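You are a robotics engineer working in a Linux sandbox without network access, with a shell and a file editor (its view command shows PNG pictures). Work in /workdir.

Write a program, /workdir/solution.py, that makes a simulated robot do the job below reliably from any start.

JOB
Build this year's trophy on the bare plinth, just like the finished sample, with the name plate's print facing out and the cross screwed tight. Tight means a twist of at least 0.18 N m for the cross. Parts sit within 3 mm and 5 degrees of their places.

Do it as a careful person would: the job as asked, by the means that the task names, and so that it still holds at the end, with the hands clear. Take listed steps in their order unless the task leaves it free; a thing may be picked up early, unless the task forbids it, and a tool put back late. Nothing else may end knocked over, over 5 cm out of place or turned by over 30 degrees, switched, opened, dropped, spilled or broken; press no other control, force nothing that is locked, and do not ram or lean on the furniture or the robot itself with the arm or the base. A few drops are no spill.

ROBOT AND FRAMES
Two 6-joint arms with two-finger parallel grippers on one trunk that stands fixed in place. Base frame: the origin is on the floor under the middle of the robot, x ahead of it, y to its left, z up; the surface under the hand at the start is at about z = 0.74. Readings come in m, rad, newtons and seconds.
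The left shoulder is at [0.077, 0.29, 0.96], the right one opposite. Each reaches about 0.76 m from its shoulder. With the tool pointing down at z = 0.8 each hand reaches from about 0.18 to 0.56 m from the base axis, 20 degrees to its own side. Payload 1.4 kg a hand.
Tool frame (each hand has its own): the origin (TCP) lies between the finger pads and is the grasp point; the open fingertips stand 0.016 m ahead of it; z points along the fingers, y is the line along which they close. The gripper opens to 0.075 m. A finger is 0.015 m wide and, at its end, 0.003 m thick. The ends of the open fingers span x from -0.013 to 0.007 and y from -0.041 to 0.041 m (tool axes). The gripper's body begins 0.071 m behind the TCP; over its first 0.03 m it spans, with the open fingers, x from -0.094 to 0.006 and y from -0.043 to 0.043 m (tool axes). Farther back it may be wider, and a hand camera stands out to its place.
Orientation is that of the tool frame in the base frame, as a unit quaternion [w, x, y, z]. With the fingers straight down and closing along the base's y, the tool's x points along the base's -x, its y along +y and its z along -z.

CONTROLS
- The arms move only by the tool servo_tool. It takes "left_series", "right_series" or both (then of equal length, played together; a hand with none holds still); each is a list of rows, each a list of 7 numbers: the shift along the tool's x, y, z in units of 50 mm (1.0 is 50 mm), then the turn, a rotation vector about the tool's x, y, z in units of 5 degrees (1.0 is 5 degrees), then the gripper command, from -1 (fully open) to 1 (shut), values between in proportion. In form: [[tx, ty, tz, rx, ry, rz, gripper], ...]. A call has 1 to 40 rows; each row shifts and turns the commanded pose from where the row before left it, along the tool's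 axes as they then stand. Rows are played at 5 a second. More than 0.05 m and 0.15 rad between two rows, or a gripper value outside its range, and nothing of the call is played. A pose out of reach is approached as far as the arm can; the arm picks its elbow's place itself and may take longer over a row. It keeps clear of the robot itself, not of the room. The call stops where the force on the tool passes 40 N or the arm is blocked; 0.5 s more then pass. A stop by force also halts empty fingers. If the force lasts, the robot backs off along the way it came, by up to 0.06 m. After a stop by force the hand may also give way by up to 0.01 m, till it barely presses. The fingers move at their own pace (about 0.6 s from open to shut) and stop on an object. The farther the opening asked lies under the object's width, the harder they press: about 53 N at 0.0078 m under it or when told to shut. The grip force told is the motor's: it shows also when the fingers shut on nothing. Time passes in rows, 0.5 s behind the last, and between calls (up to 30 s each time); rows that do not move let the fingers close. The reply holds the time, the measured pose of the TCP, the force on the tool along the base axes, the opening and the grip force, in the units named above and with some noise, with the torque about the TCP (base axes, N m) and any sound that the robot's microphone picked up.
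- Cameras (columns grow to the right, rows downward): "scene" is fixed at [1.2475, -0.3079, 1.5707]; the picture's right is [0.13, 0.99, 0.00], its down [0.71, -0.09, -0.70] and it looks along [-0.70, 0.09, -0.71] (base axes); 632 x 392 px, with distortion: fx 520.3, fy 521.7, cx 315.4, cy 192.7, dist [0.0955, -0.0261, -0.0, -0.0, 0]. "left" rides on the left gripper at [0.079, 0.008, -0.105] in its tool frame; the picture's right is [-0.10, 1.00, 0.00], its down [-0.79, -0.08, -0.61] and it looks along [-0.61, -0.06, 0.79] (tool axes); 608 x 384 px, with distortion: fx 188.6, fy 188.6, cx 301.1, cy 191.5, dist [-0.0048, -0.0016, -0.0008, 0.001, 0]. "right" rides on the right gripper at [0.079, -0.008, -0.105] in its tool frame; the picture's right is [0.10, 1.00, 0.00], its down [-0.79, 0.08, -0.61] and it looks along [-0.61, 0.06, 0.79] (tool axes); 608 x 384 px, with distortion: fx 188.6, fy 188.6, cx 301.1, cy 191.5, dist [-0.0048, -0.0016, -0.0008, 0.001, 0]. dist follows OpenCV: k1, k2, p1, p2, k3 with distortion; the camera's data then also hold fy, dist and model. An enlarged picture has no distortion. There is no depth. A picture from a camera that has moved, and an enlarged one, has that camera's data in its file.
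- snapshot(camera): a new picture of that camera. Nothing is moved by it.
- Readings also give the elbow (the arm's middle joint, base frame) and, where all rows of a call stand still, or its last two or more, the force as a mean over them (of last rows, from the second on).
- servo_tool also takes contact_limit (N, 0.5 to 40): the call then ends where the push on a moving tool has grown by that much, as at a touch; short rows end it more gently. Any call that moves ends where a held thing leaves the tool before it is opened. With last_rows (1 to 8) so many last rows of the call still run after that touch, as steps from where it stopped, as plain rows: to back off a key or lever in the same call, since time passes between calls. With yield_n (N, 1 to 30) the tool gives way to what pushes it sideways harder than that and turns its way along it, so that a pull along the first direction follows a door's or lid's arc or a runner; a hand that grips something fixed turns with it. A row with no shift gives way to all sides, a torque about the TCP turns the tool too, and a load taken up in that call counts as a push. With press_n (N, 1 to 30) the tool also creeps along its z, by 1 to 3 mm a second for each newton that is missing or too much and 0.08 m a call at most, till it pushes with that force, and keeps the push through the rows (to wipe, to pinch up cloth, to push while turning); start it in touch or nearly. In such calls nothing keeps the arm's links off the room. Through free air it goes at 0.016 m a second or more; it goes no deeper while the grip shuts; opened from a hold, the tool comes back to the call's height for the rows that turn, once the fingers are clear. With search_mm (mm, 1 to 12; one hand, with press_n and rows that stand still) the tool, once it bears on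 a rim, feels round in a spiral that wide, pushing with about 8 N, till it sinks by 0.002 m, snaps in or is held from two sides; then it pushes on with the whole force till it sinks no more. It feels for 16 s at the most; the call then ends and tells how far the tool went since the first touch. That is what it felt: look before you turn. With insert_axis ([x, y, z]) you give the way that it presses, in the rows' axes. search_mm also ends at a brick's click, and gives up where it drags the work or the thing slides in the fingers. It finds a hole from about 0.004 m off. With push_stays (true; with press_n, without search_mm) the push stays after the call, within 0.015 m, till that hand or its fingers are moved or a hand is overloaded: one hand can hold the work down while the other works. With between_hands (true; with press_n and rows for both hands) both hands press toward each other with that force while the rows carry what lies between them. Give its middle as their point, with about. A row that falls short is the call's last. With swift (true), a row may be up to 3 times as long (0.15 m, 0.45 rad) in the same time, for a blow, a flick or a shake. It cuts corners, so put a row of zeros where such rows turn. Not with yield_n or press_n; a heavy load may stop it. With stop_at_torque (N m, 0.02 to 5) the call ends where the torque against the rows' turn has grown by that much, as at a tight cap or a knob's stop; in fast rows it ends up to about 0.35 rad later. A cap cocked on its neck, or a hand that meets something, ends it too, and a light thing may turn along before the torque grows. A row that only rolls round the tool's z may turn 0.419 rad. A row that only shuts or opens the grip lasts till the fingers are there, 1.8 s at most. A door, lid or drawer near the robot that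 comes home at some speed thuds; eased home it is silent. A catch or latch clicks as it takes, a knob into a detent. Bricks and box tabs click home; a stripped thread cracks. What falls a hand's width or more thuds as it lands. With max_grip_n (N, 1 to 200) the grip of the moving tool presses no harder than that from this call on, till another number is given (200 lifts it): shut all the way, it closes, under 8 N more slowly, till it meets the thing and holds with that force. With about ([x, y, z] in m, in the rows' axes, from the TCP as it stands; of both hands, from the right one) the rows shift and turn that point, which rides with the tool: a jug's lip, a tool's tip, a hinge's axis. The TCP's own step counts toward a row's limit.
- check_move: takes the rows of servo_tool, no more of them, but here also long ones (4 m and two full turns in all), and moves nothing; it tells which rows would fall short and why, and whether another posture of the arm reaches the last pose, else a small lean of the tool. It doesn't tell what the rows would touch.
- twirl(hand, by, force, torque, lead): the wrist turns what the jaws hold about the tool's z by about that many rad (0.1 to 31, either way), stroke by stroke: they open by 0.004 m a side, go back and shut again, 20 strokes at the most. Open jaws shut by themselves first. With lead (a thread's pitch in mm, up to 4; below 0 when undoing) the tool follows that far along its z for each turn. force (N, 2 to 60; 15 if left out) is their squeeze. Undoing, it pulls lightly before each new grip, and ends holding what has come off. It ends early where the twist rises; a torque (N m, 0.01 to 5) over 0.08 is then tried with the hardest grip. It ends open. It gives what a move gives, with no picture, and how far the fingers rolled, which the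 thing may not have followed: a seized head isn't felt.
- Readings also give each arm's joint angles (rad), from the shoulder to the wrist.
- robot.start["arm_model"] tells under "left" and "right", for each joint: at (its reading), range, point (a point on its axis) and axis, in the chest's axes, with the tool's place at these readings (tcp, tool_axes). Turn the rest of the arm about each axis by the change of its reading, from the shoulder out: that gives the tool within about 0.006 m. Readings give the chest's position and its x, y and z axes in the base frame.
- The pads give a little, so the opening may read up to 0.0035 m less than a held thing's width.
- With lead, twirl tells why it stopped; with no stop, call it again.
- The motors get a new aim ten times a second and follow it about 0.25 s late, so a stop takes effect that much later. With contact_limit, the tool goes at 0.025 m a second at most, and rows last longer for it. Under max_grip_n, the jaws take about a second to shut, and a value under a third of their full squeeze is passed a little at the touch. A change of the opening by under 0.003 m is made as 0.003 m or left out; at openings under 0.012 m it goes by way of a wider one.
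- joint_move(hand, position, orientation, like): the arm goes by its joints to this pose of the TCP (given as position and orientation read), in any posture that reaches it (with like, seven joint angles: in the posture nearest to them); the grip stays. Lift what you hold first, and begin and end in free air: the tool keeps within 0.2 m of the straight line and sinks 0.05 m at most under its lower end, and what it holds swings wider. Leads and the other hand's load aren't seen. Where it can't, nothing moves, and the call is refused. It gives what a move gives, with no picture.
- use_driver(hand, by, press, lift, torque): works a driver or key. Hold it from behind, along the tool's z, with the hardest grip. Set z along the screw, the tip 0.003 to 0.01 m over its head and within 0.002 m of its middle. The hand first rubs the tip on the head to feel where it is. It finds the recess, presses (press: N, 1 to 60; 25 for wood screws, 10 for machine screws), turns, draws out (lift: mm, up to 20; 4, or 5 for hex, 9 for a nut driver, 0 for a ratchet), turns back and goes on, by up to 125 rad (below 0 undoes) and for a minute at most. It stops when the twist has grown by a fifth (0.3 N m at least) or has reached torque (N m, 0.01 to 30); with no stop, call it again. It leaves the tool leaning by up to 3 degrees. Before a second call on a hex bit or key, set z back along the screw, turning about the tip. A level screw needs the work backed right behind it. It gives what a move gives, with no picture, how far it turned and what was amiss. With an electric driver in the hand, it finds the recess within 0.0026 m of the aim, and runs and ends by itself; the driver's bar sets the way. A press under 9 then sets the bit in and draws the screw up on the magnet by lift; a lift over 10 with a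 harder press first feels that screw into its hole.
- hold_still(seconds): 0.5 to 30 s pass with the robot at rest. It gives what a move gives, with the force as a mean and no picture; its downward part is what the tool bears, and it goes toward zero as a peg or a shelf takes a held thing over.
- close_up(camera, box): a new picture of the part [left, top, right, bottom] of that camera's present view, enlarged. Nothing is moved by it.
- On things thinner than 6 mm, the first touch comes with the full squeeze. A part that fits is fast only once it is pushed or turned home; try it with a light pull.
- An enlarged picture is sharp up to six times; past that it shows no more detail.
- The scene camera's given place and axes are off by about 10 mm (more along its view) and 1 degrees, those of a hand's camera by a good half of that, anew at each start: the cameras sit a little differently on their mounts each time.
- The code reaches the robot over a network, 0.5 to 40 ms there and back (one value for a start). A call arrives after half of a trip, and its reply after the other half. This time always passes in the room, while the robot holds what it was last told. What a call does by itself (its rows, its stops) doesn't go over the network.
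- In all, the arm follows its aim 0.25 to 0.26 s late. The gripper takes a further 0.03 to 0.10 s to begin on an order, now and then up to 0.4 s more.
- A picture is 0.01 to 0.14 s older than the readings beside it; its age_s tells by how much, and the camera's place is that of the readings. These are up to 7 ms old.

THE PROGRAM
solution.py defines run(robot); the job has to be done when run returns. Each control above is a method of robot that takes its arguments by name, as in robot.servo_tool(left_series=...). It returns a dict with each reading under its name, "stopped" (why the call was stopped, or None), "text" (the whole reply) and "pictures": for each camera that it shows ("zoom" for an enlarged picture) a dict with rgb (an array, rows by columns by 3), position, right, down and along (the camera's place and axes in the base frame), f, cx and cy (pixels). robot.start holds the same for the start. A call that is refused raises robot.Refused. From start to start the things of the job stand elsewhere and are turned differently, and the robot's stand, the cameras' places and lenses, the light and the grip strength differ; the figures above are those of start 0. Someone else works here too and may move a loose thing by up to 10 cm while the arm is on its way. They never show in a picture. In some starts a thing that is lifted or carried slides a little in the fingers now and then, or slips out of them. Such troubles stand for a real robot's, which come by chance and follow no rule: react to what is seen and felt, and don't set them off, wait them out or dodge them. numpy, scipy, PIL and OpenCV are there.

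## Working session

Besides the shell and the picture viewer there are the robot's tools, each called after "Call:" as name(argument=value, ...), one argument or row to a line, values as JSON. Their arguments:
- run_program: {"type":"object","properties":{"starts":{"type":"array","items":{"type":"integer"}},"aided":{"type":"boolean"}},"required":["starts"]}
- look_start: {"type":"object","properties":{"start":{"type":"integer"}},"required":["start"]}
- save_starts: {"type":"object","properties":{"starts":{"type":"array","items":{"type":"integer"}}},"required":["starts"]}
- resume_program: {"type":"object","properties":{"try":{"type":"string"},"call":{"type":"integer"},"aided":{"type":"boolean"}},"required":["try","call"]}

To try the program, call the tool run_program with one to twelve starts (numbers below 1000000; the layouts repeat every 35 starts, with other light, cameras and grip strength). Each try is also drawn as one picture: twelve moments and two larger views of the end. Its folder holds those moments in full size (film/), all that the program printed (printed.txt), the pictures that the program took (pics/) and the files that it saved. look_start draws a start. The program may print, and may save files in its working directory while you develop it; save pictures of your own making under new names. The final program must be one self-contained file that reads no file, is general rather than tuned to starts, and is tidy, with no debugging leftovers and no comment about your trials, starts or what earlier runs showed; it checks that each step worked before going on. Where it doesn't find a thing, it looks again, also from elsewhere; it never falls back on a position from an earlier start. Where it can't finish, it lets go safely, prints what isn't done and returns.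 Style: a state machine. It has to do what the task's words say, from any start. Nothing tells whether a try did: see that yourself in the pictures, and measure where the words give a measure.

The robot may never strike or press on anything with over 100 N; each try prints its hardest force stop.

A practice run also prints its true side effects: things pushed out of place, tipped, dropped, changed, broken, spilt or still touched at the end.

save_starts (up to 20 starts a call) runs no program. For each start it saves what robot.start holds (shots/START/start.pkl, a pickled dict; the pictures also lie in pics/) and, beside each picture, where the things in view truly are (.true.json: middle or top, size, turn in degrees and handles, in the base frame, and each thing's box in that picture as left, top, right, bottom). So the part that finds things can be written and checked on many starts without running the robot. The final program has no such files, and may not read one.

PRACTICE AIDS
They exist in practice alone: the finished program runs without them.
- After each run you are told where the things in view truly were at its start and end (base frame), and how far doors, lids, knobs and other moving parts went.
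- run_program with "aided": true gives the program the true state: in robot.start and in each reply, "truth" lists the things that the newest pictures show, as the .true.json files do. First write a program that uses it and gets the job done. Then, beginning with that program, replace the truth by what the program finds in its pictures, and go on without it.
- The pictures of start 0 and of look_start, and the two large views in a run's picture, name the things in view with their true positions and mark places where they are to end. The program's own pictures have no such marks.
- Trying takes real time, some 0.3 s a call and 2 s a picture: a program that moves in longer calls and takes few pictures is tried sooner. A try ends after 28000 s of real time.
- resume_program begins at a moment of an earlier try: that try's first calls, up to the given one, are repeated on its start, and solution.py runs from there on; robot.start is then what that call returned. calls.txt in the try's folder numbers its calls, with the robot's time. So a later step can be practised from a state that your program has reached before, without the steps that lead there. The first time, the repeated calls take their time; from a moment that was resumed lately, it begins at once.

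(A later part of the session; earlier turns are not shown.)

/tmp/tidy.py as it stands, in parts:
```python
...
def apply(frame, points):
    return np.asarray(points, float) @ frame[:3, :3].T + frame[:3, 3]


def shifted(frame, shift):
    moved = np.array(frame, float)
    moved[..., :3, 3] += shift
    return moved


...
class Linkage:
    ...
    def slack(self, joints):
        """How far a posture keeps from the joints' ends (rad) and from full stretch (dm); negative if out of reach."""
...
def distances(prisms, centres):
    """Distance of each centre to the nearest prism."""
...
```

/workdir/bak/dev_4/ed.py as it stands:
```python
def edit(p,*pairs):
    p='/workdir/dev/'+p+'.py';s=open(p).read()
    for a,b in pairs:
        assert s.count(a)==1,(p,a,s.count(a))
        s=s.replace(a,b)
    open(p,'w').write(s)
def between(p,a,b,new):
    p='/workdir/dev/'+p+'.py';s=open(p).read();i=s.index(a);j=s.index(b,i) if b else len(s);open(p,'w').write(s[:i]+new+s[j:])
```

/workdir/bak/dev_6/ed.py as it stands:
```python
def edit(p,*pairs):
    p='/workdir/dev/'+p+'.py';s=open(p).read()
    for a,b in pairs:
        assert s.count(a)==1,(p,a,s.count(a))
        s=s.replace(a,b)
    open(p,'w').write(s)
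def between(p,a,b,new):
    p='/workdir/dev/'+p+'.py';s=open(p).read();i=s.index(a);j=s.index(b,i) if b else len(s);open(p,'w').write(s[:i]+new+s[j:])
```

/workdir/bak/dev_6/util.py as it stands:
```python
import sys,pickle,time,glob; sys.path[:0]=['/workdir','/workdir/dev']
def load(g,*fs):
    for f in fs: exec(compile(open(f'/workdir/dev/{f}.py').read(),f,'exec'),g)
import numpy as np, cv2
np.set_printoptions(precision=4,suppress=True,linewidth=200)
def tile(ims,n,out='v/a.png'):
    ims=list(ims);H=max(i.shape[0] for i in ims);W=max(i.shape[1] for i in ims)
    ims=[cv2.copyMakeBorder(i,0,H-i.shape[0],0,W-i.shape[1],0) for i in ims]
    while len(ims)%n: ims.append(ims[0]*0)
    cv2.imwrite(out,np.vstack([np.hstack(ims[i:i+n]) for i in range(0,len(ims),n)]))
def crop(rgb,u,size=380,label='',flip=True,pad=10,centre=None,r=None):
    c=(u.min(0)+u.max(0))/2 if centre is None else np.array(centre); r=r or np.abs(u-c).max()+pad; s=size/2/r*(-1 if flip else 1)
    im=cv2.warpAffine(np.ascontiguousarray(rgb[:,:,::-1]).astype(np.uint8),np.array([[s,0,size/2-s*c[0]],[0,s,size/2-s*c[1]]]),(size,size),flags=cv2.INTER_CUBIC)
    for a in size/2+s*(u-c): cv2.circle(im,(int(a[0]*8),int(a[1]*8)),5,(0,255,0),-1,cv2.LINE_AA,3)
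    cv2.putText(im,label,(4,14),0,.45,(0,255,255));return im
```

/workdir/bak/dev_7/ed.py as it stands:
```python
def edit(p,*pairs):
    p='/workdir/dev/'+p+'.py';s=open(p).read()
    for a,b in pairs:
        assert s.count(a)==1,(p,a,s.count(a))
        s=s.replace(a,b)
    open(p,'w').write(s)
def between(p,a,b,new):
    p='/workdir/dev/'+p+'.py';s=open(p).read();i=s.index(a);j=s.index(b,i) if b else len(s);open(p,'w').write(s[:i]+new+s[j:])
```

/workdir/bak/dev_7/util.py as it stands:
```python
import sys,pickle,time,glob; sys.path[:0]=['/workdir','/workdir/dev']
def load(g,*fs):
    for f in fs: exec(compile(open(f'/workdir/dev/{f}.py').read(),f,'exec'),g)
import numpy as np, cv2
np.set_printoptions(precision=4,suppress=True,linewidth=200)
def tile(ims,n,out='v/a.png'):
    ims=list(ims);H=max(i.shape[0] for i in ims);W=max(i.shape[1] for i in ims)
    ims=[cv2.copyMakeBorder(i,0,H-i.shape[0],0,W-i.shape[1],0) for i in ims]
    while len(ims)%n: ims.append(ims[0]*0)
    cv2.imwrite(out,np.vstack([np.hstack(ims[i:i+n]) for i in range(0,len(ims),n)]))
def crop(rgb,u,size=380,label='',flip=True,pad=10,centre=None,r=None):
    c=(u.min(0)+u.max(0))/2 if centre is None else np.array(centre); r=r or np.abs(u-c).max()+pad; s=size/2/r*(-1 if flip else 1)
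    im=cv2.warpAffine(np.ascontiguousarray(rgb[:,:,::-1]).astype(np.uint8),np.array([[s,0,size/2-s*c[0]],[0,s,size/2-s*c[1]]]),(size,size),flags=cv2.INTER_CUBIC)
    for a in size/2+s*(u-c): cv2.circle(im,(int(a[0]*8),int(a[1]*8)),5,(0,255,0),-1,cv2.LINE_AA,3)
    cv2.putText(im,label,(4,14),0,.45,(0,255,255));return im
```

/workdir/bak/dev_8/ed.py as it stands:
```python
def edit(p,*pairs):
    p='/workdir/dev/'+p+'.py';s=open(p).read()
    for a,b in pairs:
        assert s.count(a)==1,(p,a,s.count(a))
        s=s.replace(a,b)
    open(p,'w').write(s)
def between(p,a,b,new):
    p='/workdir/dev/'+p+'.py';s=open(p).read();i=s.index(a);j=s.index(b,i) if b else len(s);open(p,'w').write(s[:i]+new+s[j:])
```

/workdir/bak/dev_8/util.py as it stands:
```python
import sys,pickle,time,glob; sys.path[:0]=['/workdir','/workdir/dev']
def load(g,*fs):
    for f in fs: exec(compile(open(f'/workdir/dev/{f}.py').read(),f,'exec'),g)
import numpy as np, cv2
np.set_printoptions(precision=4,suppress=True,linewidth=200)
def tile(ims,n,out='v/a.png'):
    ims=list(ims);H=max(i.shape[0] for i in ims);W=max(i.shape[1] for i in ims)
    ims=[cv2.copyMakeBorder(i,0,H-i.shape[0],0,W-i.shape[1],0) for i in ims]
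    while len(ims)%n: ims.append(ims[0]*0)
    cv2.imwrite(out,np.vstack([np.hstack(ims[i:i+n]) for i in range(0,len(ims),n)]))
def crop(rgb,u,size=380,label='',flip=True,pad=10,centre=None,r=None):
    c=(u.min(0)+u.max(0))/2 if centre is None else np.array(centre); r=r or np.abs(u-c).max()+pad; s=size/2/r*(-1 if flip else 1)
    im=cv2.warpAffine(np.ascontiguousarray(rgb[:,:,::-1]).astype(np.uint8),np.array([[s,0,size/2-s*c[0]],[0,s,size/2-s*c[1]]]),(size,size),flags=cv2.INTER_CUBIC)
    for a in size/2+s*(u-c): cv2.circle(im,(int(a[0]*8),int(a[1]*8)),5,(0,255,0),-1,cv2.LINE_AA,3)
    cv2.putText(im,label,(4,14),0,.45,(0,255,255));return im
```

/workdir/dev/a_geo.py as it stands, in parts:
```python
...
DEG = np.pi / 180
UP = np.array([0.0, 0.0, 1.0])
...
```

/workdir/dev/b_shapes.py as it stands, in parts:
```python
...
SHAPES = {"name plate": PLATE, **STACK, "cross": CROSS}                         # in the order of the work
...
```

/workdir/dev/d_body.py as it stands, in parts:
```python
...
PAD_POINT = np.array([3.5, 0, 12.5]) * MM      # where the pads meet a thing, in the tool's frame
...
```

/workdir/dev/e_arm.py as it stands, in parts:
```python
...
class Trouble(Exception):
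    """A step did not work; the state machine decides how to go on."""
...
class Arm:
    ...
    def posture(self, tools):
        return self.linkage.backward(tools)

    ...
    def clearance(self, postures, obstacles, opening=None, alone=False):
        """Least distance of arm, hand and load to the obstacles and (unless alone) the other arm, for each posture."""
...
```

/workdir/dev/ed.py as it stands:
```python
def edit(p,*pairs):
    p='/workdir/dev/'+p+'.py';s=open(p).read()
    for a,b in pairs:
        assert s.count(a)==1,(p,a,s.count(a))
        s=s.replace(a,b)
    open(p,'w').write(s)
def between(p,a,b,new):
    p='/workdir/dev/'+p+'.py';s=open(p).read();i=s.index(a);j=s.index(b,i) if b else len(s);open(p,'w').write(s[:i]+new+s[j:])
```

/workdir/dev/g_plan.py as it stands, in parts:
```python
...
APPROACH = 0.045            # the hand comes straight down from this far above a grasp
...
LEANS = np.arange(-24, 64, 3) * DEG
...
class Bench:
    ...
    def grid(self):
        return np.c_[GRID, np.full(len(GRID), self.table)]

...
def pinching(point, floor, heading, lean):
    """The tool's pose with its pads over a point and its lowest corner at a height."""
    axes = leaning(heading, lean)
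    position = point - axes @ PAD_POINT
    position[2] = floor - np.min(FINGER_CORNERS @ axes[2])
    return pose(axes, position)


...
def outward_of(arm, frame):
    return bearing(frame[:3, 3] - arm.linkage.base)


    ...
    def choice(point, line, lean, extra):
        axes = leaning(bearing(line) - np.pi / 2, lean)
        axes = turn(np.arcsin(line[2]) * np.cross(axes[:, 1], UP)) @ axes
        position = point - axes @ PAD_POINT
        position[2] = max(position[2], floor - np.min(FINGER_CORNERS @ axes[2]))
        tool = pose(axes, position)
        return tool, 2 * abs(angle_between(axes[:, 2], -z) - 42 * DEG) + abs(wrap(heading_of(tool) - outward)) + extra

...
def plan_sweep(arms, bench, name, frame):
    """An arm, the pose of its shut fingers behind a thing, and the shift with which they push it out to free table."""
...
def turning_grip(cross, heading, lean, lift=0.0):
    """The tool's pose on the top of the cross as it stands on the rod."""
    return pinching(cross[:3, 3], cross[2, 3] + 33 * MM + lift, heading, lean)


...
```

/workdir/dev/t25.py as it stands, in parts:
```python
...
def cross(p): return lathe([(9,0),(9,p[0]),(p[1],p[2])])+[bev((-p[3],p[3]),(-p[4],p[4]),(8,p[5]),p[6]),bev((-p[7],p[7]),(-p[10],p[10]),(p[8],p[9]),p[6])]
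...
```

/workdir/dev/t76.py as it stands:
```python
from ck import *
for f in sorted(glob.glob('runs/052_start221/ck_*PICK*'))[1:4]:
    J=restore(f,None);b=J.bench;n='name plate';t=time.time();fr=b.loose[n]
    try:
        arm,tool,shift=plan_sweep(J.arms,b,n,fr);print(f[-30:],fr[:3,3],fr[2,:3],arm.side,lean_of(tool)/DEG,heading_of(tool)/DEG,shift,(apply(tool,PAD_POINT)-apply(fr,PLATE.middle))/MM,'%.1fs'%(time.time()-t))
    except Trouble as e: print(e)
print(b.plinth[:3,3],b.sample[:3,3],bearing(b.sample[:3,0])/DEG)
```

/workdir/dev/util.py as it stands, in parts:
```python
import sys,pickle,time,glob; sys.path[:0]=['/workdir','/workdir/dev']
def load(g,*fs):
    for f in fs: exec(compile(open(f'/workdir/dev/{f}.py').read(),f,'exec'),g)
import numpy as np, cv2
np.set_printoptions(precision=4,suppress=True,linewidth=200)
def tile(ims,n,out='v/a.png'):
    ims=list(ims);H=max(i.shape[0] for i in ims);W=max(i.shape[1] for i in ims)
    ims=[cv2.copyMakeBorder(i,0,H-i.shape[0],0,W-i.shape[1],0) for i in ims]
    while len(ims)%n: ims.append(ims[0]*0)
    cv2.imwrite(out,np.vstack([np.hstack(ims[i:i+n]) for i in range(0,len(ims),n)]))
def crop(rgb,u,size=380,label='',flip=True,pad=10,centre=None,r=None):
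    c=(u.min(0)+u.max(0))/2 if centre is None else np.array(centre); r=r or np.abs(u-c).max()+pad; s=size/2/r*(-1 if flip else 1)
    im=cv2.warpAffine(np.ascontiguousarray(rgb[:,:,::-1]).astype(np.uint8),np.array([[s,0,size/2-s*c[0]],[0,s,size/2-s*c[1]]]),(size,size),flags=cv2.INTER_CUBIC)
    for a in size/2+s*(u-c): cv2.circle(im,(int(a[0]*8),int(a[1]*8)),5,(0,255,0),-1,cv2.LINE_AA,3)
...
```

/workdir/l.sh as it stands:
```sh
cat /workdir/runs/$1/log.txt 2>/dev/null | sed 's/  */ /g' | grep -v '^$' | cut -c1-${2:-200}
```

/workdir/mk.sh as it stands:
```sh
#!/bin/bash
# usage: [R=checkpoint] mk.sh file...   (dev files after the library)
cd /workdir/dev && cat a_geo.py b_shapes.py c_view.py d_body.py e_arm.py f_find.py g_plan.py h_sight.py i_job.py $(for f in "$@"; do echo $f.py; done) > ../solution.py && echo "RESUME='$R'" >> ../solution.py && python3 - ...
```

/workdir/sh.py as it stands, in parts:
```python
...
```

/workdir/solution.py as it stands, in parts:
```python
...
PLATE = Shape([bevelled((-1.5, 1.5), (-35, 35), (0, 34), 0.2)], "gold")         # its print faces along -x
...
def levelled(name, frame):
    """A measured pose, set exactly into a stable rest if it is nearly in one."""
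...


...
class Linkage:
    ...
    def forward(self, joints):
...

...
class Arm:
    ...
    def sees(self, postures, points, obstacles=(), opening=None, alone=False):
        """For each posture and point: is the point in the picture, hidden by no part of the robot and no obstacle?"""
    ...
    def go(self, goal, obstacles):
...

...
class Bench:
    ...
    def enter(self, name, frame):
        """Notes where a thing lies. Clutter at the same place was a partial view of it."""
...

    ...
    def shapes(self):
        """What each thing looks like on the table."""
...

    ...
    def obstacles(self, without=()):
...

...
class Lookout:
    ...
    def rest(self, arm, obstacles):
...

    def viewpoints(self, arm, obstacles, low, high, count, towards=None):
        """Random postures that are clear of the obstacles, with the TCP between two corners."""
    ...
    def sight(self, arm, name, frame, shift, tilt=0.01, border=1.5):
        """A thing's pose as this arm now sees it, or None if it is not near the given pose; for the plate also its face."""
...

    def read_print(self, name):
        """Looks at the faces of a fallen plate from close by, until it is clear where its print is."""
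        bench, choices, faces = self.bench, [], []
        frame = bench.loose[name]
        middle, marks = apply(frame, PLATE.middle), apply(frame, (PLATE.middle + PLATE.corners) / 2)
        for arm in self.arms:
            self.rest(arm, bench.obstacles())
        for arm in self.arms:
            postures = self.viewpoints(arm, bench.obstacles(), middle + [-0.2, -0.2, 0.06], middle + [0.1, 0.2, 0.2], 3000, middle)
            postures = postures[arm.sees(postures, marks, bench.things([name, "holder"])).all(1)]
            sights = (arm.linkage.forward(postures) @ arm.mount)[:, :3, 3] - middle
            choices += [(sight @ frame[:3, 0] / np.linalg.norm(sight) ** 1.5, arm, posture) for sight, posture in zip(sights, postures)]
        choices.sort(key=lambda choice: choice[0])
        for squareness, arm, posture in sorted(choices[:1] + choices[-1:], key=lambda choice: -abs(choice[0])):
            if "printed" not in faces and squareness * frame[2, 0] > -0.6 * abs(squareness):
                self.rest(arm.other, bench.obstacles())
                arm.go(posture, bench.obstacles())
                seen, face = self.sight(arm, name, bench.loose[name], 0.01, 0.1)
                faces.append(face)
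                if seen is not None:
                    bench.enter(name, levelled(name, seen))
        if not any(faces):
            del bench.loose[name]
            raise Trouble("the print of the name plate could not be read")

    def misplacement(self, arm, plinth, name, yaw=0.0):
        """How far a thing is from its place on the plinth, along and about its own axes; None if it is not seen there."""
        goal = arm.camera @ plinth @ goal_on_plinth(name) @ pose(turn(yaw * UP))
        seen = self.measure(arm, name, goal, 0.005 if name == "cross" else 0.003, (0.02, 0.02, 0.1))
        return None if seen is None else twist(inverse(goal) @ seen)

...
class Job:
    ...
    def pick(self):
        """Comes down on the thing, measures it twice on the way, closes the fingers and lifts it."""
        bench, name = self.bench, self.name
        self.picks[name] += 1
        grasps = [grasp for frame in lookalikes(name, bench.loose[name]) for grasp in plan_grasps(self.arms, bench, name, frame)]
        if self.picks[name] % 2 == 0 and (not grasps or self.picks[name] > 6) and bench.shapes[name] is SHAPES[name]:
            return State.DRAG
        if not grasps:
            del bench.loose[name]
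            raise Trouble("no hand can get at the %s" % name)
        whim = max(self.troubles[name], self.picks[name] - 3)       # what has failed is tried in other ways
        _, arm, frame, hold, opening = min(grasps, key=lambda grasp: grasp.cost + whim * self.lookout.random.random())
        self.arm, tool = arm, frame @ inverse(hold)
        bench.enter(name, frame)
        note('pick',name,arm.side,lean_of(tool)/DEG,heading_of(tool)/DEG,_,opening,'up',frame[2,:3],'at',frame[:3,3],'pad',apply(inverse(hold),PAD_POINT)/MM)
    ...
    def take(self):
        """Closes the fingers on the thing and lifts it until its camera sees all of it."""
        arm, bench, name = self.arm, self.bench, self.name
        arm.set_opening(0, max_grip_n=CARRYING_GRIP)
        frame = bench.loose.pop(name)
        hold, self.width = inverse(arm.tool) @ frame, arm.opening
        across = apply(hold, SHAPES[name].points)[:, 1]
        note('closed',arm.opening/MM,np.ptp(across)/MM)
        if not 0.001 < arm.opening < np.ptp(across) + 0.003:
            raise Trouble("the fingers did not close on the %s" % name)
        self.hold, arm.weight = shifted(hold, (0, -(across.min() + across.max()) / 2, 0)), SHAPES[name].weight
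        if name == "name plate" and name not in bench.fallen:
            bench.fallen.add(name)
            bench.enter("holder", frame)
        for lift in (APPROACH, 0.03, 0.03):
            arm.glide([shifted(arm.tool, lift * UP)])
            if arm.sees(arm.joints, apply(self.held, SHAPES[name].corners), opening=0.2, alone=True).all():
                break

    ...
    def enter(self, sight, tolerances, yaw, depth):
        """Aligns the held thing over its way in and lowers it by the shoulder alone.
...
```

```bash
cd /workdir && cat > dev/t75.py <<'EOF'
from ed import edit,between
between('g_plan','def plan_sweep(','def turning_grip(','''def plan_sweep(arms, bench, name, frame):
    """An arm, the pose of its shut fingers behind a thing, and the shift with which they push it into the open."""
    shape, things, choices = SHAPES[name], bench.things([name]) + bench.room()[1:], []
    points, middle, shares = apply(frame, shape.points), apply(frame, shape.middle), np.linspace(0, 1, 5)[:, None]
    for way in map(level, np.arange(0, 360, 15) * DEG):
        room = distances(things, points + shares[..., None] * SWEEP_LENGTH * way).min(1)
        if room.min() < min(room[0], 0) - 0.003 or np.sum(cdist(bench.grid[bench.bare], [middle + 0.1 * way]) < 0.06) < 3:
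            continue
        behind = middle + (np.min((points - middle) @ way) - 0.008) * way
        for arm in arms:
            tools = np.array([pinching(behind + across * np.cross(UP, way), floor, outward_of(arm, frame) + aside, lean)
                              for across in np.array([0, -0.5, 0.5]) * np.abs((points - middle) @ np.cross(UP, way)).max()
                              for floor in (points[:, 2].min(), max(middle[2] - 0.002, points[:, 2].min()))
                              for aside in np.arange(-80, 81, 20) * DEG for lean in LEANS[4::5]])
            shifts = [APPROACH * UP, SWEEP_LENGTH * way + APPROACH * UP, *(shares * SWEEP_LENGTH * way)]
            postures = arm.posture(np.stack([shifted(tools, shift) for shift in shifts]))
            keep = arm.linkage.slack(postures).min(0) > 0.03
            if keep.any():
                gaps = np.min([arm.clearance(each, things, 0.0, alone=True) for each in postures[:, keep]], 0)
                lead = np.linalg.norm(tools[keep] @ np.r_[PAD_POINT, 1] - np.r_[behind[:2], points[:, 2].min(), 1], axis=1)
                costs = lead - 6 * np.minimum(gaps, 0.008) - min(room[-1], 0.04)
                choices += [(cost, arm, tool, SWEEP_LENGTH * way) for cost, tool, gap in zip(costs, tools[keep], gaps) if gap > 0.001]
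    if not choices:
        raise Trouble("no hand can get at the %s" % name)
    return min(choices, key=lambda choice: choice[0])[1:]


''')
edit('g_plan',('LEANS = np','SWEEP_LENGTH = 0.07         # a thing that is out of the fingers\' reach is pushed this far\nLEANS = np'))
EOF
cd dev && python3 t75.py && cd .. && OMP_NUM_THREADS=1 python3 dev/t76.py
```

```text
21/ck_0153_PICK_name_plate.pkl [0.52 0.   0.76] [ 0.9  -0.41 -0.14] left 33.0 -52.879419851672964 [ 0.04 -0.06  0.  ] [-22.23  38.5    2.84] 5.2s
21/ck_0172_PICK_name_plate.pkl [0.52 0.   0.75] [ 0.9  -0.42 -0.13] left 33.0 -52.839629857451946 [ 0.04 -0.06  0.  ] [-22.14  38.35   2.84] 2.9s
21/ck_0192_PICK_name_plate.pkl [0.52 0.   0.75] [ 0.9  -0.42 -0.13] left 33.0 -52.83817663348826 [ 0.04 -0.06  0.  ] [-22.15  38.37   2.84] 4.9s
[ 0.44 -0.01  0.77] [0.6  0.1  0.77] 0.4187619076818377
```

```bash
cd /workdir && R=/workdir/runs/052_start221/ck_0153_PICK_name_plate.pkl ./mk.sh x_truth x_dev e28 && echo "STOP_AFTER=3" >> solution.py
```

```text
(no output)
```

Call:
resume_program(
  try="052_start221",
  call=153,
  aided=true,
)

```text
start 221: the program ran to its end; ended at 346 s after 72 calls; force stops 0; side effects: none; picture: runs/054_start221/film.png
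truly, at the start (base frame, m): round foot middle [0.327, -0.362, 0.747], turned -27.0 degrees; large ring middle [0.269, -0.05, 0.745], turned -39.0 degrees; cone middle [0.32, 0.311, 0.753], turned 82.0 degrees; medium ring middle [0.39, -0.219, 0.745], turned -175.0 degrees; stem middle [0.43, -0.268, 0.757], turned -101.0 degrees; small ring middle [0.478, 0.237, 0.745], turned 58.0 degrees; collar middle [0.493, -0.126, 0.747], turned -8.0 degrees; neck middle [0.361, -0.147, 0.747], turned -91.0 degrees; crown middle [0.341, 0.119, 0.756], turned -96.0 degrees; name plate middle [0.625, -0.181, 0.76], turned -125.0 degrees; cross middle [0.313, -0.267, 0.748], turned -160.0 degrees; bare plinth middle [0.42, -0.01, 0.84], turned -90.0 degrees; plate holder middle [0.625, -0.181, 0.746], turned -125.0 degrees; finished trophy middle [0.576, 0.102, 0.857], turned -89.0 degrees
truly, at the end (base frame, m): round foot middle [0.327, -0.362, 0.747], turned -27.0 degrees; large ring middle [0.269, -0.05, 0.745], turned -39.0 degrees; cone middle [0.32, 0.311, 0.753], turned 82.0 degrees; medium ring middle [0.39, -0.219, 0.745], turned -175.0 degrees; stem middle [0.43, -0.268, 0.757], turned -101.0 degrees; small ring middle [0.478, 0.237, 0.745], turned 58.0 degrees; collar middle [0.493, -0.126, 0.747], turned -8.0 degrees; neck middle [0.361, -0.147, 0.747], turned -91.0 degrees; crown middle [0.341, 0.119, 0.756], turned -96.0 degrees; name plate middle [0.523, 0.013, 0.741], turned 171.0 degrees; cross middle [0.313, -0.267, 0.748], turned -160.0 degrees; plate holder middle [0.623, -0.182, 0.746], turned -125.0 degrees; bare plinth middle [0.42, -0.01, 0.84], turned -90.0 degrees; finished trophy middle [0.576, 0.102, 0.857], turned -89.0 degrees; pencil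 middle [0.773, -0.494, 0.829], turned -29.0 degrees; marker pen middle [0.803, -0.493, 0.811], turned 17.0 degrees
Trouble in READ_PLATE: the print of the name plate could not be read
Trouble in PICK: no hand can get at the name plate
Trouble in READ_PLATE: the print of the name plate could not be read
real time 81
```

```bash
cd /workdir; sh l.sh 054_start221 220 | grep -v "survey\|clutter" | head -70; S=.5 N=3 python3 sh.py runs/054_start221 0:9
```

```text
153[-1] == PICK name plate
153[-1] == SWEEP name plate
153[-1] sweep left 33.00 -52.88 [ 35. -60.62 0. ] [-22.23 38.5 2.84]
159[0] measure name plate 0.68 0.04 [-3.5 6.2 -3.9 -9.1 49.3 1.4]
161[0] settle [-0.2 -0.1 0.4 -0.1 0.1 -0. ]
 truth [([0.514, 0.02, 0.758], 159.0, 98)]
 truth [([0.523, 0.013, 0.741], 171.0, 90)]
168[2] fallen name plate 1.61 [1.42, 1.6, 1.61, 1.44, 1.2, 1.32, 1.21, 1.21, 1.08, 0.75, 1.26, 0.61] [0.54 0.03 0.74] [-1. 0.02 -0.03]
168[2] == CHOOSE name plate
168[2] == READ_PLATE name plate
174[3] measure name plate 1.00 0.99 [ 3.6 4.5 3.9 19.5 -5.1 3.7]
174[3] print 1694.77 -1.00 0.00 0.00 0.70935726
177[4] measure name plate 0.91 0.26 [-3.8 -3.3 -0.5 2.8 3.5 1.3]
177[4] print 607.54 -1.00 0.00 0.00 0.18282127
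177[4] TROUBLE the print of the name plate could not be read
177[4] == RECOVER name plate
 truth [([0.523, 0.013, 0.741], 171.0, 90)]
184[4] == CHOOSE name plate
192[6] fallen name plate 1.93 [1.74, 1.93, 1.93, 1.59, 1.93, 1.84, 1.93, 1.11, 1.59, 1.13, 1.25, 1.22] [0.54 0.03 0.74] [-1. 0.04 0.06]
192[6] == READ_PLATE name plate
197[7] measure name plate 1.00 0.95 [ 2.4 -0.1 -1. -21.8 4.2 -2.6]
197[7] print 1622.46 -1.00 0.00 0.00 1.0
200[8] measure name plate 0.99 0.31 [ 1.6 2.3 1.2 -5.2 -3.6 5.2]
200[8] print 494.70 1.00 0.00 0.00 0.18064706
200[8] == PICK name plate
200[8] TROUBLE no hand can get at the name plate
200[8] == RECOVER name plate
 truth [([0.523, 0.013, 0.741], 171.0, 90)]
207[8] == CHOOSE name plate
215[10] fallen name plate 1.94 [1.74, 1.93, 1.93, 1.55, 1.45, 1.93, 1.94, 1.54, 1.04, 0.92, 0.78, 1.21] [ 0.53 -0.01 0.74] [-1. -0.05 -0.06]
215[10] == READ_PLATE name plate
220[11] measure name plate 1.00 0.99 [ 6. 0.8 2.6 -29.9 -62.4 31.8]
220[11] print 1610.39 -1.00 0.00 0.00 0.7559094
225[12] measure name plate 0.94 0.04 [-5.8 0.9 1.4 4.5 80.4 -7.1]
225[12] print 362.97 -1.00 0.00 0.03 0.0657619
225[12] TROUBLE the print of the name plate could not be read
225[12] == RECOVER name plate
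```

View /workdir/v/a.png

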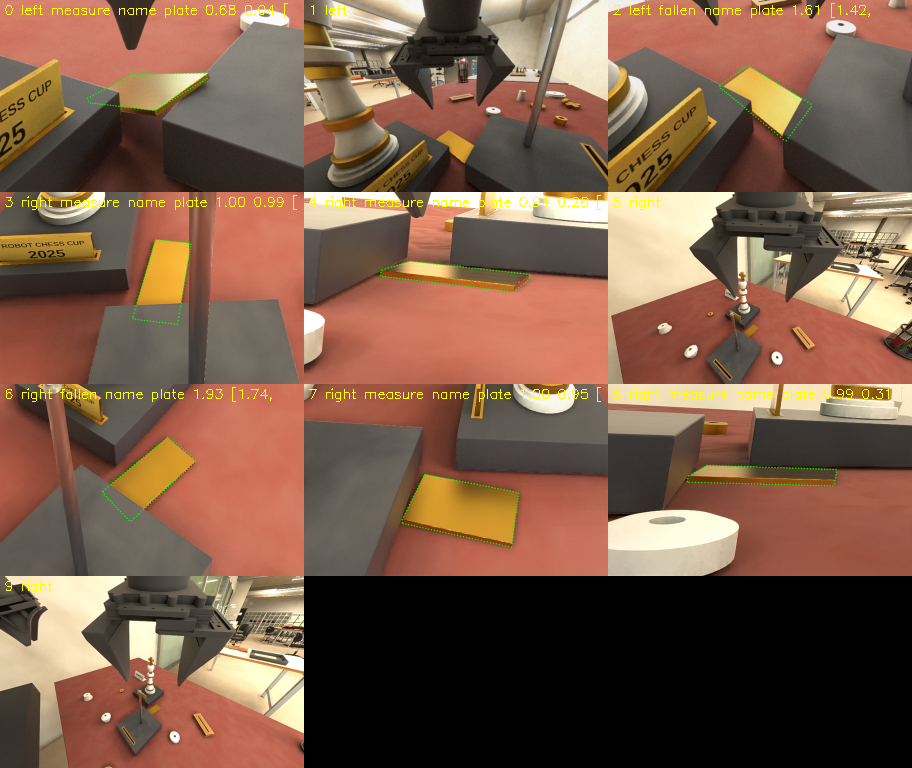

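```bash
cd /workdir && cat dev/f_find.py
```

```text
# ---------------------------------------------------------------- finding things in pictures

def twist(frame):
    return np.concatenate([frame[..., :3, 3], turn_vector(frame[..., :3, :3])], -1)


def nudged(frame, change):
    return frame @ pose(turn(change[3:]), change[:3])


def fit_fingers(view, opening, mount):
    """The tool's pose in its camera's frame, tried from several distances."""
    pieces, fits = fingers(opening)[:6], []
    for nearer in np.arange(-18, 19, 6) * MM:
        guess = shifted(inverse(mount), (0, 0, -nearer))
        _, frame = sighted(view, [(pieces, "dark")], guess, 0.2)
        roots = apply(frame, block((-90, 15), (-80, 80), (-22, -60)))
        fits.append(Fit([(view, pieces, "dark", [roots])], pose(guess[:3, :3], frame[:3, 3]), [0.01] * 6))
    return max(fits, key=lambda fit: fit.support - 0.1 * fit.error)


def front_of_plinth(built):
    """The brass at the plinth's front: the slot's rim, and the plate once it stands in it."""
    return SLOT_RIM + ([apply(goal_on_plinth("name plate"), PLATE_TOP)] if "name plate" in built else [])


def fit_plinth(view, guess, shift, tilt, covers=(), built=()):
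    """The plinth's pose in the camera's frame, from a guess that may be off by a shift and a tilt."""
    spread, swing = [shift] * 3 + [tilt] * 3, 2 * (shift / np.linalg.norm(guess[:3, 3]) + tilt)
    front, fits = front_of_plinth(built), []
    stack = [np.vstack(placed(name)) for name in built if name != "name plate"]

    def hidden(frame, pieces):
        return list(covers) + [apply(frame, piece) for piece in stack + pieces]

    for body, reaches in (([(PLINTH_BLOCK, "dark")], (10, 5, -3)), ([], (-20, -14, -8, -5)), ([(PLINTH_FACE, "grey")], (4, -4))):
        _, frame = sighted(view, body + [(front, "brass")], guess, swing)
        if shift > 0.004:
            frame = Fit([(view, *mark, hidden(frame, front[1:])) for mark in body] + [(view, front, "brass", hidden(frame, []))],
                        frame, spread, (30, 15, 8)).frame
        marks = [(view, pieces, material, hidden(frame, front[1:] + ROD))
                 for pieces, material in ((PLINTH_FACE, None), (SLOT_RIM, "brass"), (SLOT, None))]
        frame = Fit(marks[:2], frame, spread, reaches).frame
        fits.append(Fit(marks + [(view, ROD + ROD_TIP, None, hidden(frame, front[1:]))], frame, spread, (-4, -3, -2)))
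        if fits[-1].support > 0.93:
            break
    return max(fits, key=lambda fit: fit.support)


def share(view, material, pieces, frame, covers=()):
    """How much of a shape's uncovered silhouette shows a material."""
    mask = silhouette(view, pieces, frame) & ~silhouette(view, covers, np.eye(4))
    return float(view.maps[material][mask].mean()) if mask.any() else 0.0


def dark_blocks(view, table):
    """Places of the dark patches on the table that are about as large as a plinth, nearest first."""
    places = []
    for blob in blobs(grown(grown(view.maps["dark"] > 0.5, -1), 1), 150):
        place = view.on_plane(centroid(blob), table + 0.02)
        size = silhouette(view, PLINTH_BLOCK, inverse(view.camera) @ pose(None, place + 0.01 * UP)).sum()
        if 0.3 * size < blob.sum() < 2.8 * size and view.maps["table"][grown(blob, 4) & ~grown(blob, 2)].mean() > 0.5:
            places.append(place)
    return sorted(places, key=np.linalg.norm)


def first_plinth_fit(view, place, built=()):
    """Fits a plinth that is turned any way; None unless it fits well and its rod is as bare or as full as told."""
    guesses = [inverse(view.camera) @ pose(turn([0, 0, yaw]), place + 0.01 * UP) @ pose(None, (0.008, 0, 0))
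               for yaw in np.arange(0, 360, 15) * DEG]
    marks = [(PLINTH_BLOCK, "dark"), (front_of_plinth(built), "brass")]
    ranked = sorted((sighted(view, marks, guess, 0.1) for guess in guesses), key=lambda found: -found[0])
    fit = max((fit_plinth(view, frame, 0.015, 0.04, (), built) for _, frame in ranked[:3]), key=lambda fit: fit.support)
    shown = [share(view, STACK[name].material, placed(name), fit.frame) > 0.4 for name in ("round foot", "cone", "crown")]
    note('first',place,fit.support,shown,fit=(PLINTH_BLOCK,fit.frame))
    return fit if fit.support > (0.65 if built else 0.85) and shown[1] == ("cone" in built) and shown[2] >= ("crown" in built) else None


class Calibration:
    """Fits the arms' errors and the plinth's pose to sightings of the plinth.

    The values: for each arm six joint offsets, the flex of three joints and six for its camera's mount;
    then two for the tilt of the robot's stand and four for the plinth.
    """

    USUAL = np.r_[np.zeros(6), 0.001, 0.003, 0.005]
    SPREAD = np.array([0.02, 0.02, 0.02, 0.05, 0.04, 0.04, 0.001, 0.004, 0.008])

    def __init__(self, arms, table):
        self.arms, self.table = arms, table
        self.hands, self.sightings = {}, {arm: [] for arm in arms}
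        self.values = np.r_[np.tile(np.r_[self.USUAL, np.zeros(6)], 2), np.zeros(6)]
        self.plinth = None

    @staticmethod
    def whitener(fit, shift, tilt):
        return np.linalg.inv(np.linalg.cholesky(fit.covariance + np.diag([shift ** 2] * 3 + [tilt ** 2] * 3)))

    def add_fingers(self, arm, fit):
        self.hands[arm] = fit.frame, self.whitener(fit, 0.0001, 0.002)
        arm.mount = inverse(fit.frame)

    def add_plinth(self, arm, fit):
        if self.plinth is None:
            seen = arm.camera @ fit.frame
            self.values[32:] = *seen[:2, 3], self.table + PLINTH_HEIGHT, bearing(seen[:3, 0])
        self.sightings[arm].append((arm.links.copy(), inverse(fit.frame), self.whitener(fit, 0.0006, 0.003)))
        self.values = least_squares(self.misses, self.values, loss="soft_l1", f_scale=2, x_scale=0.01, max_nfev=25).x
        self.adopt(self.values)

    def adopt(self, values):
        middle = np.mean([arm.linkage.base for arm in self.arms], 0)
        for arm, own in zip(self.arms, values[:30].reshape(2, 15)):
            arm.offsets, arm.flex = own[:6], np.r_[0, own[6:9], 0, 0]
            arm.mount = inverse(nudged(self.hands[arm][0], own[9:]))
            arm.linkage.stand = pose(turn([*values[30:32], 0]), middle) @ pose(None, -middle)
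        self.plinth = standing(*values[32:])

    def sighting_misses(self, arm):
        if not self.sightings[arm]:
            return np.zeros((0, 6))
        links, unseen, whiteners = map(np.array, zip(*self.sightings[arm]))
        errors = unseen @ np.linalg.inv(arm.linkage.forward(arm.bent(links)) @ arm.mount) @ self.plinth
        return (whiteners @ twist(errors)[..., None])[..., 0]

    def misses(self, values):
        self.adopt(values)
        rows = [values[30:32] / 0.03, [(values[34] - self.table - PLINTH_HEIGHT) / 0.005]]
        for arm, own in zip(self.arms, values[:30].reshape(2, 15)):
            rows += [(own[:9] - self.USUAL) / self.SPREAD, self.hands[arm][1] @ own[9:], self.sighting_misses(arm).ravel()]
        return np.concatenate(rows)

    def agreeing(self, arm):
        """How many of an arm's sightings the fitted model explains."""
        return int(np.sum(np.linalg.norm(self.sighting_misses(arm), axis=1) < 8))


def fit_thing(view, shape, guess, shift, tilt, covers=()):
    """A thing's pose in the camera's frame, from a guess that may be off by a shift and a tilt."""
    spread = [shift] * 3 + [*np.broadcast_to(tilt, 3)]
    middle = apply(guess, shape.middle)
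    _, aimed = sighted(view, [(shape.pieces, shape.material)], guess, 1.5 * shift / np.linalg.norm(middle))
    found = shifted(guess, apply(aimed, shape.middle) - middle)
    outer = [(view, shape.pieces, shape.material, covers)]
    features = outer + [(view, [detail], None, covers) for detail in shape.details
                        if -unit(middle) @ guess[:3, 2] > 0.15]
    starts = [guess, found, Fit(outer, found, spread, (16, 8)).frame]
    return max((Fit(features, start, spread, (-7, -5, -3, -2)) for start in starts), key=lambda fit: fit.support)


def fit_hand(view, guess, opening, shape, hold, covers):
    """The other arm's tool pose in the camera's frame, from the joint outline of its fingers and what they hold."""
    pieces, load = fingers(opening)[:6], [apply(hold, piece) for piece in shape.pieces]
    _, aimed = sighted(view, [(load + pieces, "dark"), (load, shape.material)], guess, 0.012 / np.linalg.norm(guess[:3, 3]))
    starts = [guess, shifted(guess, (aimed - guess)[:3, 3])]
    return max((Fit([(view, pieces + load, None, covers)], start, [0.005] * 3 + [0.02] * 3, (-16, -12, -8, -5, -3)) for start in starts),
               key=lambda fit: fit.support)


def patches(view, least):
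    """The patches of yellow and white on the table, with their holes filled."""
    return blobs(filled(grown(grown(view.maps["yellow"] + view.maps["white"] > 0.5, 1), -1) & view.over_table), least)


def overlap(mask, patch, occupied):
    """How well a silhouette matches a patch; it may also reach over other occupied pixels."""
    return np.count_nonzero(mask & occupied) / max(np.count_nonzero(mask | patch), 1)


def laid_over(view, patch, occupied, shape, rest, floor):
    """Moves a resting pose over a floor to where its silhouette covers a patch. Returns how well it does, and that pose."""
    into, height = inverse(view.camera), floor + apply(rest, shape.middle)[2]
    place = view.on_plane(centroid(patch), height)
    frame = shifted(rest, (*place[:2], floor))
    mask = silhouette(view, shape.pieces, into @ frame)
    if not 0.4 < np.count_nonzero(mask) / np.count_nonzero(patch) < 2.5:
        return 0.0, frame
    for _ in range(1 if view.over_table[mask].all() else 4):
        frame = shifted(frame, place - view.on_plane(centroid(mask & view.over_table), height))
        mask = silhouette(view, shape.pieces, into @ frame)
    return overlap(mask, patch, occupied), frame


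def slid_to(view, frame, point, height):
    """Moves a pose along the line of sight until one of its points is at a height."""
    point = apply(frame, point)
    return shifted(frame, view.on_plane(view.project(apply(inverse(view.camera), point)), height) - point)


def identify(view, patch, table, shapes, covers):
    """Which of the named shapes lies on the table where a patch is, and its pose; None unless one clearly fits best."""
    into, white, occupied = inverse(view.camera), view.maps["yellow"][patch].mean() < 0.3, patch | (view.maps["table"] < 0.5)
    ranked = [(*laid_over(view, patch, occupied, shape, rest, table), name)
              for name, shape in shapes.items() if (shape.material == "white") == white for rest in rests(name)]
    found, tried = {}, Counter()
    for match, frame, name in sorted(ranked, key=lambda guess: -guess[0]):
        if match > 0 and tried[name] < 3 and tried.total() < 6:
            tried[name] += 1
            fit = fit_thing(view, shapes[name], into @ frame, 0.004, looseness(name, frame, 0.1), covers)
            score = min(overlap(silhouette(view, shapes[name].pieces, fit.frame), patch, occupied), fit.support)
            if name not in found or score > found[name][0]:
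                found[name] = score, name, frame, view.camera @ fit.frame
    best = sorted(found.values(), key=lambda guess: -guess[0])
    if best: note('identify',[(f[1],round(float(f[0]),2)) for f in best[:2]],fit=(AT_REST[best[0][1]].pieces,into@best[0][3]))#dev
    if not best or best[0][0] < max([0.75] + [guess[0] + 0.1 for guess in best[1:]]):
        return None
    _, name, frame, seen = best[0]
    if name == "name plate":
        seen = seen @ read_plate(view, into @ seen)[1]
    middle = shapes[name].middle
    return name, slid_to(view, followed(frame, seen, middle), middle, apply(frame, middle)[2])


def fit_fallen(view, patch, name, floors, covers_of):
    """The pose of a thing that lies anyhow on one of the floors where a patch is; None unless it fits well."""
    shape, into, fits = SHAPES[name], inverse(view.camera), []
    ranked = sorted((laid_over(view, patch, patch, shape, rest, floor) for rest in falls(name) for floor in floors),
                    key=lambda guess: -guess[0])
    tried = []
    for match, frame in ranked:
        if match < 0.45 or len(tried) > 11:
            break
        if sum(abs(frame[2, 2] - other[2, 2]) < 0.01 for other in tried) < 3:
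            tried.append(frame)
            seen = Fit([(view, shape.pieces, shape.hue, covers_of(frame))], into @ frame, [0.005] * 3 + [0.15] * 3, (24, 16, 8)).frame
            covers = covers_of(view.camera @ seen)
            fit = fit_thing(view, shape, seen, 0.004, 0.1, covers)
            shown = ~silhouette(view, covers, np.eye(4))
            mask, frame = silhouette(view, shape.pieces, fit.frame), view.camera @ fit.frame
            lowest = shape.points[np.argmin(shape.points @ frame[2, :3])]
            floor = min(floors, key=lambda floor: abs(floor - apply(frame, lowest)[2]))
            if abs(floor - apply(frame, lowest)[2]) < 0.008 and np.count_nonzero(mask & shown) > 0.55 * np.count_nonzero(mask):
                score = fit.support + overlap(mask & shown, patch & shown, patch) - 0.2 * fit.error
                fits.append((score, slid_to(view, frame, lowest, floor)))
    if not fits:
        return None
    score, frame = max(fits, key=lambda found: found[0])
    note('fallen',name,score,[round(float(f[0]),2) for f in fits],frame[:3,3],frame[2,:3],fit=(shape.pieces,into@frame))
    return levelled(name, frame) if score > 1.5 else None


def read_plate(view, frame):
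    """Reads the face of a fitted plate that the camera sees: "printed", "blank" or None if it cannot be told.

    Also returns the half turn, if any, that puts the print on the right face and right way up.
    Only the upper line of the print reaches out to both sides.
    """
    eye = apply(inverse(frame), (0, 0, 0))
    along, up = np.meshgrid(np.linspace(-32, 32, 193), np.linspace(2, 32, 91))
    pixels = view.project(apply(frame, np.stack([np.full(up.shape, 1.5 * np.sign(eye[0])), along, up], -1) * MM))
    red, yellow = (cv2.remap(image, *np.float32(pixels).transpose(2, 0, 1), cv2.INTER_LINEAR)
                   for image in (view.rgb[..., 0], view.maps["yellow"]))
    strokes = cv2.morphologyEx(np.log(red + 6), cv2.MORPH_BLACKHAT, np.ones((1, 9))) > 0.15
    bands = [(np.abs(along) > 15) & (np.abs(up - height) < 3) for height in (27, 7)]
    upper, lower = (strokes[band].mean() for band in bands)
    note('print',abs(eye[0]) * view.focal / (eye @ eye),np.sign(eye[0]),upper,lower,min(yellow[band].mean() for band in bands))
    if abs(eye[0]) * view.focal / (eye @ eye) > 700 and view.contains(pixels).all():
        if max(upper, lower) > max(0.1, 2 * min(upper, lower)):
            return "printed", swung(PLATE, turn(np.pi * (eye[0] > 0) * UP) @ turn([np.pi * (lower > upper), 0, 0]))
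        if max(upper, lower) < 0.01 and min(yellow[band].mean() for band in bands) > 0.8:
            return "blank", swung(PLATE, turn(np.pi * (eye[0] < 0) * UP))
    return None, np.eye(4)


def looseness(name, frame, swing):
    """How far a resting thing may be turned from a guess, about each of its own axes."""
    free = np.abs(frame[2, :3]) if usual(name, frame) else np.ones(3)
    return 0.01 + swing * free * (1, 1, name not in STACK)


def followed(frame, seen, middle):
    """A resting pose, moved and turned about the upright to where its thing was seen."""
    turned = pose(turn(turn_vector(seen[:3, :3] @ frame[:3, :3].T) * UP) @ frame[:3, :3])
    return shifted(turned, apply(seen, middle) - apply(turned, middle))


def fit_rod(view, frame, lowest, reach, covers=()):
    """Moves a guess of the plinth's pose sideways until the bare part of its rod meets two straight edges."""
    step, axis, tip = 0.1 * MM, frame[:3, 2], apply(frame, ROD_LENGTH * UP)
    side = unit(np.cross(axis, tip))
    depths = np.arange(3 * MM, ROD_LENGTH - lowest, 0.25 * MM)
    middles = view.project(tip - depths[:, None] * axis)
    visible = view.contains(middles, 3)
    for cover in covers:
        visible &= ~within(hull_of(view, cover), middles)
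    depths = depths[visible]
    if len(depths) < 8:
        raise Trouble("the rod is hidden")
    width, count = round(2 * ROD_RADIUS / step), int((reach + ROD_RADIUS) / step) + 8
    best = (-1.0, None)
    for slant in np.arange(-0.03, 0.0301, max(0.002, 0.2 * MM / np.ptp(depths))):
        offsets = np.arange(-count, count + 1) * step + slant * (depths[:, None] - depths.mean())
        at = view.project(tip - depths[:, None, None] * axis + offsets[..., None] * side).astype(np.float32)
        strip = cv2.blur(cv2.remap(view.rgb, at[..., 0], at[..., 1], cv2.INTER_LINEAR, None, cv2.BORDER_REPLICATE), (1, 21))
        steep = np.linalg.norm(strip[:, 2:] - strip[:, :-2], axis=2)
        edges = cv2.dilate(ramp(steep - cv2.blur(steep, (15, 1)), 0.5, 5), np.ones((1, 3)))
        scores = np.sqrt(edges[:, width:] * edges[:, :-width]).mean(0)
        if scores.max() > best[0]:
            best = scores.max(), slant, (np.argmax(scores) + 1 + width / 2 - count) * step
    _, slant, offset = best
    pivot, lean = tip - depths.mean() * axis, turn(slant * np.cross(side, axis))
    guess = pose(lean, pivot - lean @ pivot + offset * side) @ frame
    bare = np.vstack([circle(ROD_RADIUS, ROD_LENGTH - depth) for depth in depths[[0, -1]]])
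    return Fit([(view, [bare], None, covers)], guess, [0.003] * 3 + [0.01] * 3, (-3, -2))


def fit_tip(view, frame, reach, covers=()):
    """Moves a guess of the plinth's pose until the top of its full stack, and then the rod's tip, meet their edges."""
    neck, crown = placed("neck"), placed("crown")
    middle, starts = apply(frame, crown[0].mean(0)), [frame]
    for marks in ([(crown, "white"), (neck, "brass")], [(neck, "brass")]):
        _, aimed = sighted(view, marks, frame, 1.5 * reach / np.linalg.norm(middle))
        starts += [shifted(frame, apply(aimed, crown[0].mean(0)) - middle + lift * frame[:3, 2]) for lift in (0, -0.003, 0.003)]
    fits = [Fit([(view, neck + crown, None, covers)], start, [0.003] * 3 + [0.004] * 3, (-12, -9, -7, -5, -4)) for start in starts]
    stack = max(fits, key=lambda fit: fit.support)
    covers = list(covers) + [apply(stack.frame, piece * [0.85, 0.85, 1] - 0.0015 * UP) for piece in crown[-2:]]
    tip = Fit([(view, ROD_TIP, None, covers)], stack.frame, [0.0008] * 3 + [0.0005] * 3, (-5, -4, -3, -2))
    note(fit=(neck+crown,stack.frame))
    return tip if tip.support > 0.6 else stack
```

```bash
cd /workdir && cat > dev/t75.py <<'EOF'
from ed import edit,between
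between('h_sight','    def read_print(','    def misplacement(','''    def read_print(self, name):
        """Looks at the faces of a fallen plate from close by, until it is clear where its print is."""
        bench, choices, faces = self.bench, [], {}
        frame, things = bench.loose[name], bench.things([name, "holder"])
        middle, corners = apply(frame, PLATE.middle), apply(frame, PLATE.corners)
        for arm in self.arms:
            self.rest(arm, bench.obstacles())
        for arm in self.arms:
            postures = self.viewpoints(arm, bench.obstacles(), middle + [-0.2, -0.2, 0.06], middle + [0.1, 0.2, 0.2], 3000, middle)
            postures = postures[arm.sees(postures, (middle + corners) / 2, things).all(1)]
            sights = (arm.linkage.forward(postures) @ arm.mount)[:, :3, 3] - middle
            squareness = sights @ frame[:3, 0] / np.linalg.norm(sights, axis=1) ** 1.5 * arm.sees(postures, corners, things).mean(1)
            choices += [(np.max(side * squareness), side, arm, postures[np.argmax(side * squareness)])
                        for side in (-1, 1) if side * frame[2, 0] > -0.6 and np.any(side * squareness > 0)]
        for _, side, arm, posture in sorted(choices, key=lambda choice: -choice[0]):
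            if "printed" not in faces.values() and not faces.get(side):
                self.rest(arm.other, bench.obstacles())
                arm.go(posture, bench.obstacles())
                seen, faces[side] = self.sight(arm, name, bench.loose[name], 0.01, 0.1)
                if seen is not None:
                    bench.enter(name, levelled(name, seen))
        if not any(faces.values()):
            del bench.loose[name]
            raise Trouble("the print of the name plate could not be read")

''')
edit('i_job',('''        if self.picks[name] % 2 == 0 and (not grasps or self.picks[name] > 6) and bench.shapes[name] is SHAPES[name]:
''','''        if (self.picks[name] in (7, 10) if grasps else self.picks[name] > 1) and bench.shapes[name] is SHAPES[name]:
'''),
('''        frame = bench.loose[name]
        arm, tool, shift = plan_sweep(self.arms, bench, name, frame)
''','''        frame = bench.loose.pop(name)
        arm, tool, shift = plan_sweep(self.arms, bench, name, frame)
        bench.enter(name, frame)
'''))
EOF
cd dev && python3 t75.py && cd .. && R=/workdir/runs/054_start221/ck_0168_READ_PLATE_name_plate.pkl ./mk.sh x_truth x_dev e28 && echo "STOP_AFTER=4" >> solution.py
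```

```text
(no output)
```

Call:
resume_program(
  try="054_start221",
  call=168,
  aided=true,
)

```text
start 221: the program ran to its end; ended at 821 s after 375 calls; force stops 0; side effects: none; picture: runs/055_start221/film.png
truly, at the start (base frame, m): round foot middle [0.327, -0.362, 0.747], turned -27.0 degrees; large ring middle [0.269, -0.05, 0.745], turned -39.0 degrees; cone middle [0.32, 0.311, 0.753], turned 82.0 degrees; medium ring middle [0.39, -0.219, 0.745], turned -175.0 degrees; stem middle [0.43, -0.268, 0.757], turned -101.0 degrees; small ring middle [0.478, 0.237, 0.745], turned 58.0 degrees; collar middle [0.493, -0.126, 0.747], turned -8.0 degrees; neck middle [0.361, -0.147, 0.747], turned -91.0 degrees; crown middle [0.341, 0.119, 0.756], turned -96.0 degrees; name plate middle [0.625, -0.181, 0.76], turned -125.0 degrees; cross middle [0.313, -0.267, 0.748], turned -160.0 degrees; bare plinth middle [0.42, -0.01, 0.84], turned -90.0 degrees; plate holder middle [0.625, -0.181, 0.746], turned -125.0 degrees; finished trophy middle [0.576, 0.102, 0.857], turned -89.0 degrees
truly, at the end (base frame, m): round foot middle [0.327, -0.362, 0.747], turned -27.0 degrees; large ring middle [0.269, -0.05, 0.745], turned -39.0 degrees; cone middle [0.32, 0.311, 0.753], turned 82.0 degrees; medium ring middle [0.39, -0.219, 0.745], turned -175.0 degrees; stem middle [0.43, -0.268, 0.757], turned -101.0 degrees; small ring middle [0.478, 0.237, 0.745], turned 58.0 degrees; collar middle [0.493, -0.126, 0.747], turned -8.0 degrees; neck middle [0.361, -0.147, 0.747], turned -91.0 degrees; crown middle [0.341, 0.119, 0.756], turned -96.0 degrees; name plate middle [0.265, -0.48, 0.741], turned -89.0 degrees; cross middle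 [0.313, -0.267, 0.748], turned -160.0 degrees; bare plinth middle [0.42, -0.01, 0.84], turned -90.0 degrees; finished trophy middle [0.576, 0.102, 0.857], turned -89.0 degrees; plate holder middle [0.623, -0.182, 0.746], turned -125.0 degrees
   ! 247 stopped in row 6 (right hand): the held thing left the tool; the commanded pose is now the measured one []
Trouble in SET_DOWN: the right arm was stopped (stopped in row 6 (right hand): the held thing left the tool; the commanded pose is now the measured one)
Trouble in PICK: the fingers did not close on the name plate
Trouble in READ_PLATE: the print of the name plate could not be read
Trouble in CHOOSE: the name plate was not found
real time 432
```

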